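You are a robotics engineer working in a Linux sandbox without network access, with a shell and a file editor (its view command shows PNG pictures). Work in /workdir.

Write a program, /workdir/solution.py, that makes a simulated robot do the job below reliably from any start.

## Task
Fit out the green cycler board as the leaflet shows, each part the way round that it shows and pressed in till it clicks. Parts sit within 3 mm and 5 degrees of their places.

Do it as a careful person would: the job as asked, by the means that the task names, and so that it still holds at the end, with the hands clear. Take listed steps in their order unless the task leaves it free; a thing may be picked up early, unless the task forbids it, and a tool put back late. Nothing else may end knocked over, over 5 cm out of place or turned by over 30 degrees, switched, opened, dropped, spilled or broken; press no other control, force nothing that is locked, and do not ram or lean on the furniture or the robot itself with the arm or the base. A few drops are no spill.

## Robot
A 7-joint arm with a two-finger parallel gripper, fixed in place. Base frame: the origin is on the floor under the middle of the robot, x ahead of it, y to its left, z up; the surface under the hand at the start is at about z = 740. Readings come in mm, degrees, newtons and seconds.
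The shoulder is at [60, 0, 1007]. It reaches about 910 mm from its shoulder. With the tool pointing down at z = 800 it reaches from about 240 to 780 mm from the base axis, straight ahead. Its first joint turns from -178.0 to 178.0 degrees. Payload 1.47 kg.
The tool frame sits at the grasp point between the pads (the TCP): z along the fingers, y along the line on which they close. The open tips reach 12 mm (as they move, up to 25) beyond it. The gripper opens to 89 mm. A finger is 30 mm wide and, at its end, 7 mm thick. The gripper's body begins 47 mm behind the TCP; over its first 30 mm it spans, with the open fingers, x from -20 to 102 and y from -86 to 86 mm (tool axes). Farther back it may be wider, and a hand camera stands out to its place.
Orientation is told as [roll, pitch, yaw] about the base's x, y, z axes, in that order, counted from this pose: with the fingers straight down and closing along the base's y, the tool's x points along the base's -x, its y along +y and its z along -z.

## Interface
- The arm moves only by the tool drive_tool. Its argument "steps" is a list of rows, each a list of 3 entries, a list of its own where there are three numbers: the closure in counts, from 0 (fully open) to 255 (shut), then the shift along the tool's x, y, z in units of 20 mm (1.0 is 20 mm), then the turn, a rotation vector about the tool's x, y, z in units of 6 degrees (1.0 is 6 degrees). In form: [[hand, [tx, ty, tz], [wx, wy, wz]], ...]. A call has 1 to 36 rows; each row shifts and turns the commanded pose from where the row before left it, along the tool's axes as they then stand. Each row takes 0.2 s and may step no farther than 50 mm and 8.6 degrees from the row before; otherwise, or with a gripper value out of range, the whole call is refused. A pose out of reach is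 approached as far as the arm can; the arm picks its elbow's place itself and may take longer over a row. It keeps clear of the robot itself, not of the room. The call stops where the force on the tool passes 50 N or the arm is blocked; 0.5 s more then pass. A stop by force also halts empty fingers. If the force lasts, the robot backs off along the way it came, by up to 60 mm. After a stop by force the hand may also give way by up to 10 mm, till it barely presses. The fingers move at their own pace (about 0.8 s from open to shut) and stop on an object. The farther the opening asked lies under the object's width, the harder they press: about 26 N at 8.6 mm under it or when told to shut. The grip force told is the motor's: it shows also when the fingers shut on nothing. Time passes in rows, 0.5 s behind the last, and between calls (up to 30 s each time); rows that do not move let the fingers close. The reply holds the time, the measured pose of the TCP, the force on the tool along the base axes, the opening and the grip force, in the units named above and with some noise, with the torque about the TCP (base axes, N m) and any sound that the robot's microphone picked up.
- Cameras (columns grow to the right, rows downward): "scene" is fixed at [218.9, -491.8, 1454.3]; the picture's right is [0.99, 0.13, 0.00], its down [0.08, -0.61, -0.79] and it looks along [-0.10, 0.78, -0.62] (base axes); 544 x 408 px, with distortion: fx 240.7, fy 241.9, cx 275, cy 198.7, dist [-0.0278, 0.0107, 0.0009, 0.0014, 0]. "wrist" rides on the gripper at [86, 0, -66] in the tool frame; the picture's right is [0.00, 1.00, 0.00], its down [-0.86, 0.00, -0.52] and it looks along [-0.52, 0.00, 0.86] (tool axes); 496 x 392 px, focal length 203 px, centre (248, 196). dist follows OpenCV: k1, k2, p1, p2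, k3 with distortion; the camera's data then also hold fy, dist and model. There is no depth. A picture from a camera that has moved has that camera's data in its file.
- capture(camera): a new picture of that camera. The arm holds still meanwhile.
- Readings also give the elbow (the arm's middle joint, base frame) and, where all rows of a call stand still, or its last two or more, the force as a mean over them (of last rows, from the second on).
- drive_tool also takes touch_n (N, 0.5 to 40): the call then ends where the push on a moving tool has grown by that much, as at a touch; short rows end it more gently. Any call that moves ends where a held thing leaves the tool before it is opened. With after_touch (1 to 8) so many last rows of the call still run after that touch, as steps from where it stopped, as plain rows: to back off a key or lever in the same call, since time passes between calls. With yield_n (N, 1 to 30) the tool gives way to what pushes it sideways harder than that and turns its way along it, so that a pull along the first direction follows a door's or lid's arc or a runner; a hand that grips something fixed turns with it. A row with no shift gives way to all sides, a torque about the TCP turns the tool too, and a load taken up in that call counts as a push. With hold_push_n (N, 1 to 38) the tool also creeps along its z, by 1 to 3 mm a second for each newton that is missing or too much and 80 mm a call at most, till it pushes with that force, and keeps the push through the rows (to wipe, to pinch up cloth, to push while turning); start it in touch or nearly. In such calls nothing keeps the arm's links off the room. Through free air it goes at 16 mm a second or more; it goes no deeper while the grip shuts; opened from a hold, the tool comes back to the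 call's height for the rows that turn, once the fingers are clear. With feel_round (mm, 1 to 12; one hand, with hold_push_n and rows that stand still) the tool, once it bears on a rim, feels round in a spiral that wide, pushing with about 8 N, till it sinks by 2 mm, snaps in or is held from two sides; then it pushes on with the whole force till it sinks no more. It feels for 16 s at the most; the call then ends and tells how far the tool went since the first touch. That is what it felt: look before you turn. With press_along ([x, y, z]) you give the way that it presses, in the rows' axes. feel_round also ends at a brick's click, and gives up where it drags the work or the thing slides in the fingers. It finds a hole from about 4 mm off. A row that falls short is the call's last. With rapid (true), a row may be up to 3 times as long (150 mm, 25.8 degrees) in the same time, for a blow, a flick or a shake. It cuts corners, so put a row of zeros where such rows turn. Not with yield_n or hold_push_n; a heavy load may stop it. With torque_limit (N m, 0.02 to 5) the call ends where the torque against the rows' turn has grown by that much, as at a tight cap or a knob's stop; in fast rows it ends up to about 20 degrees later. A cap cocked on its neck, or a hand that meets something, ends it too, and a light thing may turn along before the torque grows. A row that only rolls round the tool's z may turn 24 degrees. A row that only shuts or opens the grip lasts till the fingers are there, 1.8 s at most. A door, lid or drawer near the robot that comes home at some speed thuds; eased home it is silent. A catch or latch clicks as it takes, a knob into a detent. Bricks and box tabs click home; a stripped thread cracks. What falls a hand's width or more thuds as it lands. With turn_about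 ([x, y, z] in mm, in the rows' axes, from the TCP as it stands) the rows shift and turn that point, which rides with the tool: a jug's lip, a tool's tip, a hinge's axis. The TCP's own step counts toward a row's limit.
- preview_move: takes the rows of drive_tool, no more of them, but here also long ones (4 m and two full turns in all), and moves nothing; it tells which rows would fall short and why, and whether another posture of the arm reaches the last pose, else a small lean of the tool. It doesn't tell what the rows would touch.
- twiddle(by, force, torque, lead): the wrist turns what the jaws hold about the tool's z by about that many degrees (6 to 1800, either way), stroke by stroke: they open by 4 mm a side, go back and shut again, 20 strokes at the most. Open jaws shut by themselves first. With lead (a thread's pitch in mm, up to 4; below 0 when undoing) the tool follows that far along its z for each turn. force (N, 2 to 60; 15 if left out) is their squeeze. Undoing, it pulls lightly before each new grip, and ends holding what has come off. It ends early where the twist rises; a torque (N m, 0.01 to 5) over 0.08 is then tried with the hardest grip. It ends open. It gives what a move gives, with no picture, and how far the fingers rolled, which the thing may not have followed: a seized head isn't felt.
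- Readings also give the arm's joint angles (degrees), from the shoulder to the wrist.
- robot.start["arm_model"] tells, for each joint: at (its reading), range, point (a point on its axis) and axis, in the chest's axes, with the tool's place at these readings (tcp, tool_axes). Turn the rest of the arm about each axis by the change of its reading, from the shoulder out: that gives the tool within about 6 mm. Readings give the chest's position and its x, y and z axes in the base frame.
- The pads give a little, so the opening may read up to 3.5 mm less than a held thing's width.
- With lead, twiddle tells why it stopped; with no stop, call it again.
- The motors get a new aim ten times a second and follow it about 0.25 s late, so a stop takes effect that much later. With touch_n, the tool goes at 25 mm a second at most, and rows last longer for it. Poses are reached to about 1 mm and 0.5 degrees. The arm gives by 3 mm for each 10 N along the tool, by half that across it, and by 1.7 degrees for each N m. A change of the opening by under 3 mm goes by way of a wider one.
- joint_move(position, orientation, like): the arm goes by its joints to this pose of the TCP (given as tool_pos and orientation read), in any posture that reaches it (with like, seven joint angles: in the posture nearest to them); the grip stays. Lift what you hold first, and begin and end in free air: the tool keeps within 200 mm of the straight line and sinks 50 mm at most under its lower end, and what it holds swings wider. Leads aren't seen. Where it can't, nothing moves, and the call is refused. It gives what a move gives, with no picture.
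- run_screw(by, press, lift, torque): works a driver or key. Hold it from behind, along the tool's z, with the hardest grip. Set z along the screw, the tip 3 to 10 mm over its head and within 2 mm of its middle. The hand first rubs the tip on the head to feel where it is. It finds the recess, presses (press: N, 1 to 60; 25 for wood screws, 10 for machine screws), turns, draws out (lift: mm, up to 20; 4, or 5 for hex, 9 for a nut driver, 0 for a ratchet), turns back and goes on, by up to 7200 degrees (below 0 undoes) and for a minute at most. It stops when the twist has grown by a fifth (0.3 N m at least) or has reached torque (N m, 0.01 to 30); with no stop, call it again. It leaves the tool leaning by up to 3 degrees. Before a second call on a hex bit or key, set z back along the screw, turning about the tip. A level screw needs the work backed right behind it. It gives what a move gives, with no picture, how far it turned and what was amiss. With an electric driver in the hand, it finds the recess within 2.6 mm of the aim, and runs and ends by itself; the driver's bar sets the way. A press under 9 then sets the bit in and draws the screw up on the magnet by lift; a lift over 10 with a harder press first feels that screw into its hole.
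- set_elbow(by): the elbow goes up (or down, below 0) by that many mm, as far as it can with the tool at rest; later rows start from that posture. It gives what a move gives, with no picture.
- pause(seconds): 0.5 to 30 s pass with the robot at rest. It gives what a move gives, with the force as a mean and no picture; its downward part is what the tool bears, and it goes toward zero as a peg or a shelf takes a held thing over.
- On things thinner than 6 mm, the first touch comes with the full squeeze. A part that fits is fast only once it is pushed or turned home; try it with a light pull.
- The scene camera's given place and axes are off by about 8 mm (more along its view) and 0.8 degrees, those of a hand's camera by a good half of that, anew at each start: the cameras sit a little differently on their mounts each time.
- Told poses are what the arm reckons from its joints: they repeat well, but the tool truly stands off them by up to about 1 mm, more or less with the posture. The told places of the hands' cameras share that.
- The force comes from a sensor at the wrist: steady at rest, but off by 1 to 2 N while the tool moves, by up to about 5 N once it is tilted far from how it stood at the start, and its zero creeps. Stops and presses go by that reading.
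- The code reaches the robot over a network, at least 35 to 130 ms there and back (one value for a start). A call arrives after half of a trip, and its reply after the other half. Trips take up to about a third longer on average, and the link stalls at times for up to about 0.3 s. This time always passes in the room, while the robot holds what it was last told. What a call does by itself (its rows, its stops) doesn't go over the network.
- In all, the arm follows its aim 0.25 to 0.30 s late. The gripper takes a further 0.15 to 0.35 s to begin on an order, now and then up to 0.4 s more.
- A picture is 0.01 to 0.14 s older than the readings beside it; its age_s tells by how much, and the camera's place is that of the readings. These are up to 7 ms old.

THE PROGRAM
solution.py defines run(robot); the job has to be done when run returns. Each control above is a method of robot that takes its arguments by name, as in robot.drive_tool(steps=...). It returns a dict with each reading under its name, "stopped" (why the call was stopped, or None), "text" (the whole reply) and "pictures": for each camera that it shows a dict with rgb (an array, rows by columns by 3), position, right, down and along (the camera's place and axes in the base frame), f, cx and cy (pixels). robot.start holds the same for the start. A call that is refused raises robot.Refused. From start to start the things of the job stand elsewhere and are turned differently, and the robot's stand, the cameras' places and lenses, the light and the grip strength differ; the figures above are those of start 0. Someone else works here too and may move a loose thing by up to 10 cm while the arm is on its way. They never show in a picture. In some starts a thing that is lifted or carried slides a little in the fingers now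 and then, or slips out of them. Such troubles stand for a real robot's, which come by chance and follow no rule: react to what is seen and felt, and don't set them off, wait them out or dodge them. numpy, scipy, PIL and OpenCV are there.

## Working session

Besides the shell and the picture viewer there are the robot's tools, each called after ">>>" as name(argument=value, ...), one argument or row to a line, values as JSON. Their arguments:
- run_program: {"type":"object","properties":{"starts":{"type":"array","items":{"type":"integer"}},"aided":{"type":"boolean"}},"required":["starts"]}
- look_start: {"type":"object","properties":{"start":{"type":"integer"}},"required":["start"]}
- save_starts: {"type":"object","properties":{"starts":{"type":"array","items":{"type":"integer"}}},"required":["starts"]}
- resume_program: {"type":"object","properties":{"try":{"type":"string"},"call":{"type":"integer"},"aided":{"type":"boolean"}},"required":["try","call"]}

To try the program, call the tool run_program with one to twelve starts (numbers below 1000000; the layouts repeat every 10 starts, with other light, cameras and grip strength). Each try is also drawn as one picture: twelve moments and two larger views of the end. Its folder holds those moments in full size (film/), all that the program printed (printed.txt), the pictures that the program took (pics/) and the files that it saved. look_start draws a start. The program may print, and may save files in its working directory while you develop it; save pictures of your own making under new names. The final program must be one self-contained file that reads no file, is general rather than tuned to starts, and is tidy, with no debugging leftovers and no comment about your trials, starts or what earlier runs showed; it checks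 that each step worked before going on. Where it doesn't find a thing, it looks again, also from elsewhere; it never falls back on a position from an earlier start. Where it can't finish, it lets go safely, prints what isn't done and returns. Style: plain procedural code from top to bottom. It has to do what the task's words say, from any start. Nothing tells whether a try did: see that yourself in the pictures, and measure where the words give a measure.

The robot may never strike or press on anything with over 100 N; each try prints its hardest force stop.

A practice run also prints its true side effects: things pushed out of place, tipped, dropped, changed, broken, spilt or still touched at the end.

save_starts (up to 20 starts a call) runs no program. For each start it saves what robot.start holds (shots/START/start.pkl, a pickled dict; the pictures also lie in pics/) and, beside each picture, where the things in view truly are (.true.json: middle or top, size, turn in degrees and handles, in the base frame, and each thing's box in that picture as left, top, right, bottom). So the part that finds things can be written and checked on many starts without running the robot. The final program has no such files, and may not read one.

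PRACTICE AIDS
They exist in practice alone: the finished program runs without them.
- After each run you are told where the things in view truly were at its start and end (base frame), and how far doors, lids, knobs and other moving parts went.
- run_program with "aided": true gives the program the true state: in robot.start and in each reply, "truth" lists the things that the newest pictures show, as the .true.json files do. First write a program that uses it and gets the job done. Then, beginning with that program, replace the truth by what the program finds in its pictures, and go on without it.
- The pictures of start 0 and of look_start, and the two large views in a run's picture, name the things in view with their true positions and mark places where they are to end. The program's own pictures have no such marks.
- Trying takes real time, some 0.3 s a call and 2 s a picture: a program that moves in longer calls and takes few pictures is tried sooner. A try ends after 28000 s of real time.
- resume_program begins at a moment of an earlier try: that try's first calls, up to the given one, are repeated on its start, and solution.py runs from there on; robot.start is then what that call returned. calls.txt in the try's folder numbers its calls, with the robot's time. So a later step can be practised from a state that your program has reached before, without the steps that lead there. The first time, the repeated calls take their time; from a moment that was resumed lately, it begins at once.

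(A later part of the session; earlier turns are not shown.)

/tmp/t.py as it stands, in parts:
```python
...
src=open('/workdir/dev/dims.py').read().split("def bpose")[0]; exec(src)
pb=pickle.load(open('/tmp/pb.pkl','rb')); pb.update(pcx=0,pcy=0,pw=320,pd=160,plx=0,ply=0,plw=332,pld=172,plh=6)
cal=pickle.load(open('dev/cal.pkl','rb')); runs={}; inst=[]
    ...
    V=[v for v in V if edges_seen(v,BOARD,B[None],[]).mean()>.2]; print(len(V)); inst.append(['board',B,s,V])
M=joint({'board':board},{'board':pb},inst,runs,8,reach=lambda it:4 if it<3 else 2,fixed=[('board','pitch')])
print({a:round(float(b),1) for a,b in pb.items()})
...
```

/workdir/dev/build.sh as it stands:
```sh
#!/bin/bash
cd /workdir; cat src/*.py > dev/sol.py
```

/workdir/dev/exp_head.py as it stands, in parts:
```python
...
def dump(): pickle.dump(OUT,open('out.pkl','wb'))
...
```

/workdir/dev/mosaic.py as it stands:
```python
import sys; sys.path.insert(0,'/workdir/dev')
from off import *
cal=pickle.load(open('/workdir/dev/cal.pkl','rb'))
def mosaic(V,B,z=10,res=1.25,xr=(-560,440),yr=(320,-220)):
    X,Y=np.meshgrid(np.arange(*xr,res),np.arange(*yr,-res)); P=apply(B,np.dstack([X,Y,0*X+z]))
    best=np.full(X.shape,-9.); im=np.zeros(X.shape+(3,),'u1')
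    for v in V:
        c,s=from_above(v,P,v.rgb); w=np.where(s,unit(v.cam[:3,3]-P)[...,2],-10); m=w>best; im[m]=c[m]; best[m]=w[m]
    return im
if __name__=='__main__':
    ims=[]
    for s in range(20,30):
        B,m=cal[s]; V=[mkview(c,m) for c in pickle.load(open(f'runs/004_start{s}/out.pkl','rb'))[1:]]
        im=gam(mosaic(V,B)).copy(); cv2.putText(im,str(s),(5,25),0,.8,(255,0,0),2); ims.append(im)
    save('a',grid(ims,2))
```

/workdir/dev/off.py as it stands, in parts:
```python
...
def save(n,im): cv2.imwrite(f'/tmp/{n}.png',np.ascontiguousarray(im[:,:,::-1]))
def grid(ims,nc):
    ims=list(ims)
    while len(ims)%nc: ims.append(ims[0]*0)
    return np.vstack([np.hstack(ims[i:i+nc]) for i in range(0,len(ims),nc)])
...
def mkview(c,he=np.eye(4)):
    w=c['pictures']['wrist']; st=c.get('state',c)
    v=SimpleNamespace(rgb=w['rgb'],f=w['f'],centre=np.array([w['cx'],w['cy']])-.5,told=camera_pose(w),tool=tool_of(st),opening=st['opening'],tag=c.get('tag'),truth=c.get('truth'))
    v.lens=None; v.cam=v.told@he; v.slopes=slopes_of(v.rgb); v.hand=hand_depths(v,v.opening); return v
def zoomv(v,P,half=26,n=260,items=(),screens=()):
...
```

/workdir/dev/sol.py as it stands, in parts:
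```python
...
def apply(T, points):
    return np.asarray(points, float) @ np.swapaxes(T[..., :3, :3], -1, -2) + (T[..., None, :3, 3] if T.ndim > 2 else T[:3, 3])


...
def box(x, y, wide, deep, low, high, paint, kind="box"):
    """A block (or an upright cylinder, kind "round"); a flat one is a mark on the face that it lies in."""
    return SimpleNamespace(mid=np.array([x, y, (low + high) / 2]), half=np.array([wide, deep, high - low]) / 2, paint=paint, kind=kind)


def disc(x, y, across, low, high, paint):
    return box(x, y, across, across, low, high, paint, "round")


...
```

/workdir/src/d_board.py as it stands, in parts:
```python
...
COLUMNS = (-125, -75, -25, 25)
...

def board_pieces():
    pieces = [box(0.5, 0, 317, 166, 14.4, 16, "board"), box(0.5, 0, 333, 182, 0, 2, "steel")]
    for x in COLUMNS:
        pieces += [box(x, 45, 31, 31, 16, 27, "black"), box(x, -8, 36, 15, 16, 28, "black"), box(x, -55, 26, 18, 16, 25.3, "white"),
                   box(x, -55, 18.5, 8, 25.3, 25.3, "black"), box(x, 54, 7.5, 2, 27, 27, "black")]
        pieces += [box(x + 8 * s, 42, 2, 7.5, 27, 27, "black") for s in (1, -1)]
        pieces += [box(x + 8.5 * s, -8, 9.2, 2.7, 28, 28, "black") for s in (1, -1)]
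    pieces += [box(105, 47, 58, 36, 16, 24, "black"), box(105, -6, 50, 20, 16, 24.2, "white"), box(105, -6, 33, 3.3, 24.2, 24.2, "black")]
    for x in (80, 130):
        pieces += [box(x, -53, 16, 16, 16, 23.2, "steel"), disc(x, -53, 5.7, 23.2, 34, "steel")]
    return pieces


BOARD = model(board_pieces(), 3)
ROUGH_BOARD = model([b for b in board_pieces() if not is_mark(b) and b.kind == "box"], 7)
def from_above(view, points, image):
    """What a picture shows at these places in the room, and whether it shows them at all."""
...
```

View /tmp/a.png

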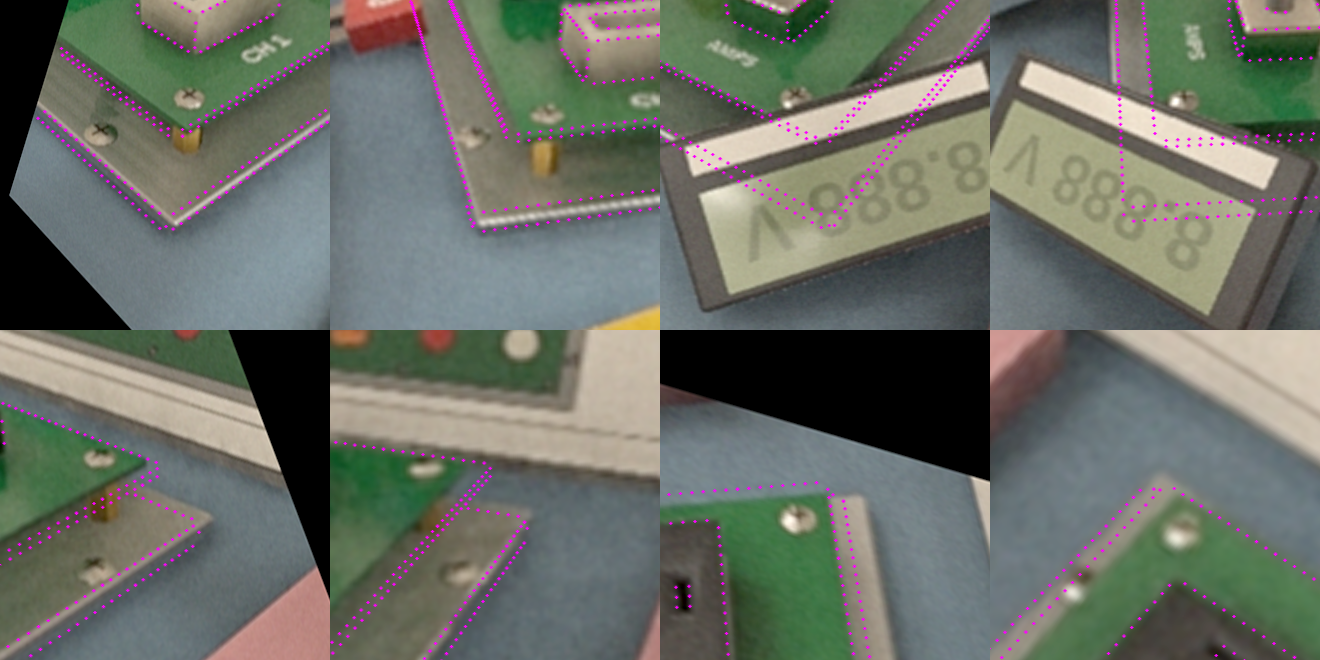

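```bash
cd /workdir; sed -i 's/pw=320,pd=160,plx=0,ply=0,plw=332,pld=172,plh=6/pw=310,pd=158,plx=0,ply=0,plw=330,pld=173,plh=6/; s/4 if it<3 else 2/3 if it<3 else 2/; s/,(23,.004_start23.),(26,.004_start26.)//' /tmp/t.py; python /tmp/t.py
```

```text
21
12
median 0.3282552703679075 view err rms [0.11 0.11 0.15 0.02 0.02 0.02]
{'pcx': 0.2, 'pcy': 0.2, 'pw': 309.6, 'pd': 159.4, 'plx': -0.1, 'ply': 0.4, 'plw': 329.3, 'pld': 174.3, 'plh': 5.2, 'pitch': 50.0, 'ry': 45.0, 'rw': 30.5, 'rh': 27.4, 'fy': -8.1, 'fw': 35.6, 'fd': 14.8, 'fh': 28.4, 'tw': 26.2, 'td': 18.5, 'th': 25.2, 'rsx': 7.8, 'rsy': -3.0, 'rsy2': 9.1, 'fsx': 8.5, 'fsw': 8.7, 'fsd': 2.7, 'thy': -0.4, 'thw': 18.5, 'thd': 8.1, 'cx': 105.2, 'cy': 47.0, 'cw': 57.6, 'cd': 35.7, 'ch': 24.3, 'dx': 105.2, 'dy': -6.1, 'dw': 50.4, 'dd': 20.4, 'dh': 24.5, 'dsy': -0.2, 'dsw': 33.5, 'dsd': 3.0, 'chx': 22.1, 'chy': 8.0, 'chw': 2.5, 'k1': 80.2, 'k2': 130.1, 'ky': -53.0, 'kw': 16.4, 'kh': 23.1, 'sd': 5.2, 'sh': 34.2}
[ 0.03  0.16  0.21 -0.26 -0.04  0.06] [-0.01  0.37 -0.21  0.03  0.01 -0.03]
[-0.12  0.18 -0.19 -0.09 -0.01  0.12] [ 0.07  0.01  0.17  0.04  0.06 -0.09]
```

View /tmp/a.png

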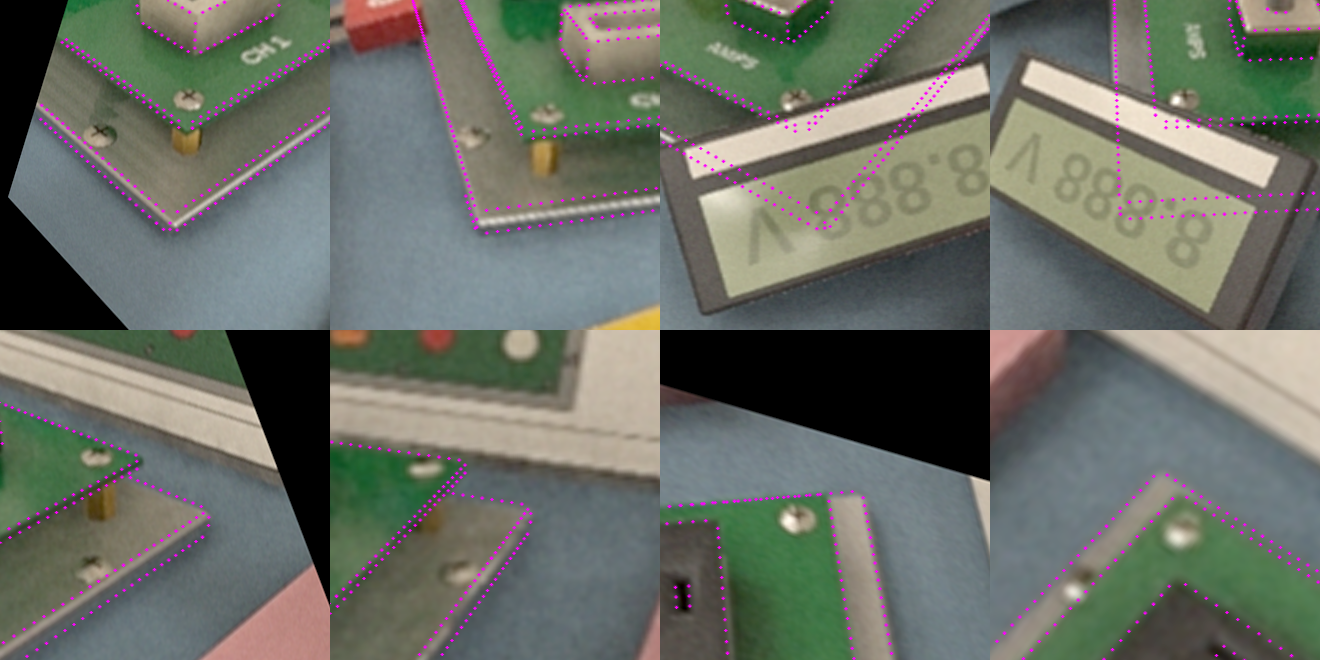

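```bash
cd /workdir
python - <<'EOF'
p='/workdir/src/d_board.py'; s=open(p).read()
a=s.index('def board_pieces'); b=s.index('BOARD = model')
s=s[:a]+'''def board_pieces():
    pieces = [box(0, 0, 309.6, 159.6, 14.4, 16, "board"), box(0, 0, 329.5, 174, 0, 5.5, "steel")]
    for x in COLUMNS:
        pieces += [box(x, 45, 30.6, 30.6, 16, 27.2, "black"), box(x, -8, 35.6, 14.8, 16, 28.2, "black"), box(x, -55, 26.2, 18.4, 16, 25.2, "white"),
                   box(x, -55, 18.5, 8, 25.2, 25.2, "black"), box(x, 54, 7.5, 2, 27.2, 27.2, "black")]
        pieces += [box(x + 8 * s, 42, 2, 7.5, 27.2, 27.2, "black") for s in (1, -1)]
        pieces += [box(x + 8.5 * s, -8, 8.8, 2.7, 28.2, 28.2, "black") for s in (1, -1)]
    pieces += [box(105, 47, 57.6, 35.7, 16, 24.2, "black"), box(105, -6, 50.3, 20.3, 16, 24.3, "white"), box(105, -6, 33, 3.2, 24.3, 24.3, "black")]
    for x in (80, 130):
        pieces += [box(x, -53, 16.3, 16.3, 16, 23.1, "steel"), disc(x, -53, 5.4, 23.1, 34, "steel")]
    return pieces


'''+s[b:]
open(p,'w').write(s)
EOF
dev/build.sh; cat > /tmp/t.py <<'EOF'
import sys; sys.path.insert(0,'/workdir/dev')
from off import *
from mosaic import mosaic
cal=pickle.load(open('dev/cal.pkl','rb'))
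for s in range(20,30):
    B,m=cal[s]; V=[mkview(c,m) for c in pickle.load(open(f'runs/004_start{s}/out.pkl','rb'))[1:]]
    regs={'table':[(x,y,0) for x in range(-380,-230,10) for y in range(120,280,10)]+[(x,y,0) for x in range(-300,350,10) for y in range(-180,-150,10)]+[(x,y,0) for x in range(230,380,10) for y in range(120,280,10)],
      'foam':[(s_*x,y,17) for x in range(215,330,10) for y in range(-130,70,10) for s_ in (1,-1)],'pcb':[(x,y,16) for x in (-100,-50,0,50,62) for y in range(-70,70,5)],'paper':[(x,122,15) for x in range(-190,190,5)]}
    out={}
    for k,P in regs.items():
        L=[]
        for v in V:
            c,ok=from_above(v,apply(B,P),v.rgb)
            if ok.sum()>40: L.append(np.median(np.log(c[ok]+8.),0))
        out[k]=np.array(L)
    f=np.median(out['foam'],0)
    print(s,'foam',np.exp(f).round()-8,out['foam'].mean(1).std().round(2),*[(k,np.median(out[k],0)-f) for k in('table','pcb','paper')], out['table'].mean(1).std().round(2))
EOF
python /tmp/t.py
```

```text
20 foam [177. 120. 120.] 0.1 ('table', array([-0.67, -0.11, -0.04])) ('pcb', array([-1.33, -0.37, -0.85])) ('paper', array([-0.15,  0.19,  0.1 ])) 0.07
21 foam [197. 138. 142.] 0.08 ('table', array([-0.76, -0.21, -0.13])) ('pcb', array([-1.34, -0.4 , -0.89])) ('paper', array([-0.03,  0.29,  0.21])) 0.07
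22 foam [199. 137. 133.] 0.07 ('table', array([-0.7 , -0.17, -0.08])) ('pcb', array([-1.33, -0.45, -0.97])) ('paper', array([-0.14,  0.17,  0.08])) 0.07
23 foam [198. 131. 128.] 0.08 ('table', array([-0.8 , -0.26, -0.16])) ('pcb', array([-1.39, -0.47, -0.99])) ('paper', array([-0.13,  0.18,  0.08])) 0.08
24 foam [168. 117. 118.] 0.08 ('table', array([-0.73, -0.18, -0.06])) ('pcb', array([-1.34, -0.41, -0.89])) ('paper', array([-0.16,  0.15,  0.07])) 0.12
25 foam [187. 133. 136.] 0.06 ('table', array([-0.7 , -0.19, -0.09])) ('pcb', array([-1.35, -0.44, -0.93])) ('paper', array([-0.16,  0.14,  0.05])) 0.09
26 foam [210. 140. 136.] 0.09 ('table', array([-0.77, -0.24, -0.14])) ('pcb', array([-1.28, -0.4 , -0.86])) ('paper', array([-0.26,  0.04, -0.05])) 0.09
27 foam [192. 133. 135.] 0.08 ('table', array([-0.66, -0.1 , -0.01])) ('pcb', array([-1.28, -0.41, -0.92])) ('paper', array([-0.17,  0.16,  0.07])) 0.11
28 foam [185. 123. 117.] 0.09 ('table', array([-0.74, -0.2 , -0.1 ])) ('pcb', array([-1.43, -0.44, -0.99])) ('paper', array([-0.09,  0.23,  0.16])) 0.1
29 foam [213. 145. 133.] 0.07 ('table', array([-0.67, -0.13, -0.04])) ('pcb', array([-1.27, -0.42, -0.89])) ('paper', array([-0.07,  0.23,  0.15])) 0.11
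```

```bash
cd /workdir; cat > /tmp/t.py <<'EOF'
import sys; sys.path.insert(0,'/workdir/dev')
from off import *
import collections
cal=pickle.load(open('dev/cal.pkl','rb')); col=collections.defaultdict(list); TR={}
for s in range(20,30):
    B,m=cal[s]; V=[mkview(c,m) for c in pickle.load(open(f'runs/004_start{s}/out.pkl','rb'))[1:]]
    tr={}
    for v in V:
        for t in v.truth: tr[(t['name'],tuple(np.round(t.get('middle',t.get('centre',t.get('top',[0,0,0]))))))]=t
    if s==20: print(list(tr.values())[0])
    TR[s%10]=list(tr.values())
    for v in V:
        c,ok=from_above(v,apply(B,[(s_*x,y,17) for x in range(215,330,10) for y in range(-130,70,10) for s_ in (1,-1)]),v.rgb)
        if ok.sum()<40: continue
        g=np.array([195,133,133])/np.median(c[ok],0)
        for (n,p),t in tr.items():
            P=np.array(p)+np.random.uniform(-4,4,(30,3))+[0,0,3]; c,ok=from_above(v,P,v.rgb); col[n]+=list(c[ok]*g)
    print(s,len(tr),end='; ')
pickle.dump(TR,open('dev/truth.pkl','wb'))
ims=[]
for n,c in col.items():
    c=np.array(c); print(n,np.percentile(c,50,axis=0).round(),np.percentile(c,80,axis=0).round())
EOF
python /tmp/t.py
```

```text
{'name': 'blue relay', 'centre': [356.0, 183.0, 758.0], 'size': [27.0, 27.0, 36.0], 'yaw': -150.0, 'tilt': 0, 'foot_top_z': [740.0, 776.0]}
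20 17; 21 17; 22 16; 23 16; 24 20; 25 16; 26 16; 27 16; 28 16; 29 17; blue relay [ 63.  95. 130.] [ 87. 127. 170.]
red fuse [176.  84.  74.] [209. 155. 144.]
terminal block [165.  93.  39.] [205. 122.  69.]
grey relay [134. 128. 122.] [166. 160. 154.]
yellow fuse [207. 170.  81.] [228. 193. 132.]
blue fuse [ 75.  94. 140.] [129. 135. 173.]
green fuse [100. 157.  95.] [168. 188. 154.]
converter module [143. 136. 126.] [177. 171. 164.]
display module [119. 124.  95.] [146. 151. 120.]
red knob [179.  52.  43.] [189.  63.  55.]
white knob [212. 202. 185.] [229. 220. 202.]
heat sink [30. 38. 74.] [43. 51. 93.]
module holder [180. 121. 120.] [183. 124. 123.]
relay holder [193. 131. 131.] [197. 134. 135.]
white plug [162. 158. 145.] [214. 204. 188.]
```

```bash
cd /workdir; python - <<'EOF'
import pickle
TR=pickle.load(open('dev/truth.pkl','rb'))
seen={}
for L in TR.values():
    for t in L:
        if t['tilt']==0: seen.setdefault(t['name'],set()).add((tuple(t['size']),tuple(t['foot_top_z'])))
        else: seen.setdefault(t['name']+'*',set()).add((tuple(t['size']),))
for k,v in sorted(seen.items()): print(k,list(v)[:3])
EOF
cat > /tmp/t.py <<'EOF'
import sys; sys.path.insert(0,'/workdir/dev')
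from off import *
cal=pickle.load(open('dev/cal.pkl','rb')); I=pickle.load(open('dev/inst2.pkl','rb')); ims=[]
for s,tags in ((9,(0,1,3,6)),(7,(0,4))):
    V=[mkview(c,cal[s][1]) for c in pickle.load(open(f'runs/005_start{s}/out.pkl','rb'))]
    for t in tags:
        T=I[s][t][1]; ims+=[zoomv(v,apply(T,[0,0,6]),half=36 if I[s][t][0] in('conv','sink') else 25,n=200) for v in V if v.tag==t][:6]
save('a',grid(ims,6))
EOF
python /tmp/t.py
```

```text
blue fuse* [((29.0, 9.0, 32.0),)]
blue relay [((27.0, 27.0, 36.0), (748.0, 784.0)), ((27.0, 27.0, 36.0), (740.0, 776.0))]
blue relay* [((27.0, 27.0, 36.0),)]
converter module [((58.0, 36.0, 20.0), (750.0, 770.0)), ((58.0, 36.0, 20.0), (740.0, 760.0))]
converter module* [((58.0, 36.0, 20.0),)]
display module [((56.0, 26.0, 21.0), (740.0, 761.0)), ((56.0, 26.0, 21.0), (750.0, 771.0))]
display module* [((56.0, 26.0, 21.0),)]
green fuse* [((29.0, 9.0, 32.0),)]
grey relay [((27.0, 27.0, 36.0), (740.0, 776.0))]
grey relay* [((27.0, 27.0, 36.0),)]
heat sink [((56.0, 34.0, 23.0), (740.0, 763.0))]
heat sink* [((56.0, 34.0, 23.0),)]
module holder [((160.0, 240.0, 24.0), (740.0, 764.0))]
red fuse* [((29.0, 9.0, 32.0),)]
red knob [((20.0, 20.0, 17.0), (756.0, 773.0)), ((20.0, 20.0, 17.0), (740.0, 757.0)), ((20.0, 20.0, 17.0), (757.0, 774.0))]
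relay holder [((160.0, 240.0, 17.0), (740.0, 757.0))]
terminal block [((22.0, 17.0, 26.0), (740.0, 766.0))]
terminal block* [((22.0, 17.0, 26.0),)]
white knob [((20.0, 20.0, 17.0), (756.0, 773.0)), ((20.0, 20.0, 17.0), (740.0, 757.0)), ((20.0, 20.0, 17.0), (757.0, 774.0))]
white knob* [((20.0, 20.0, 17.0),)]
white plug* [((12.0, 12.0, 46.0),)]
yellow fuse* [((29.0, 9.0, 32.0),)]
```

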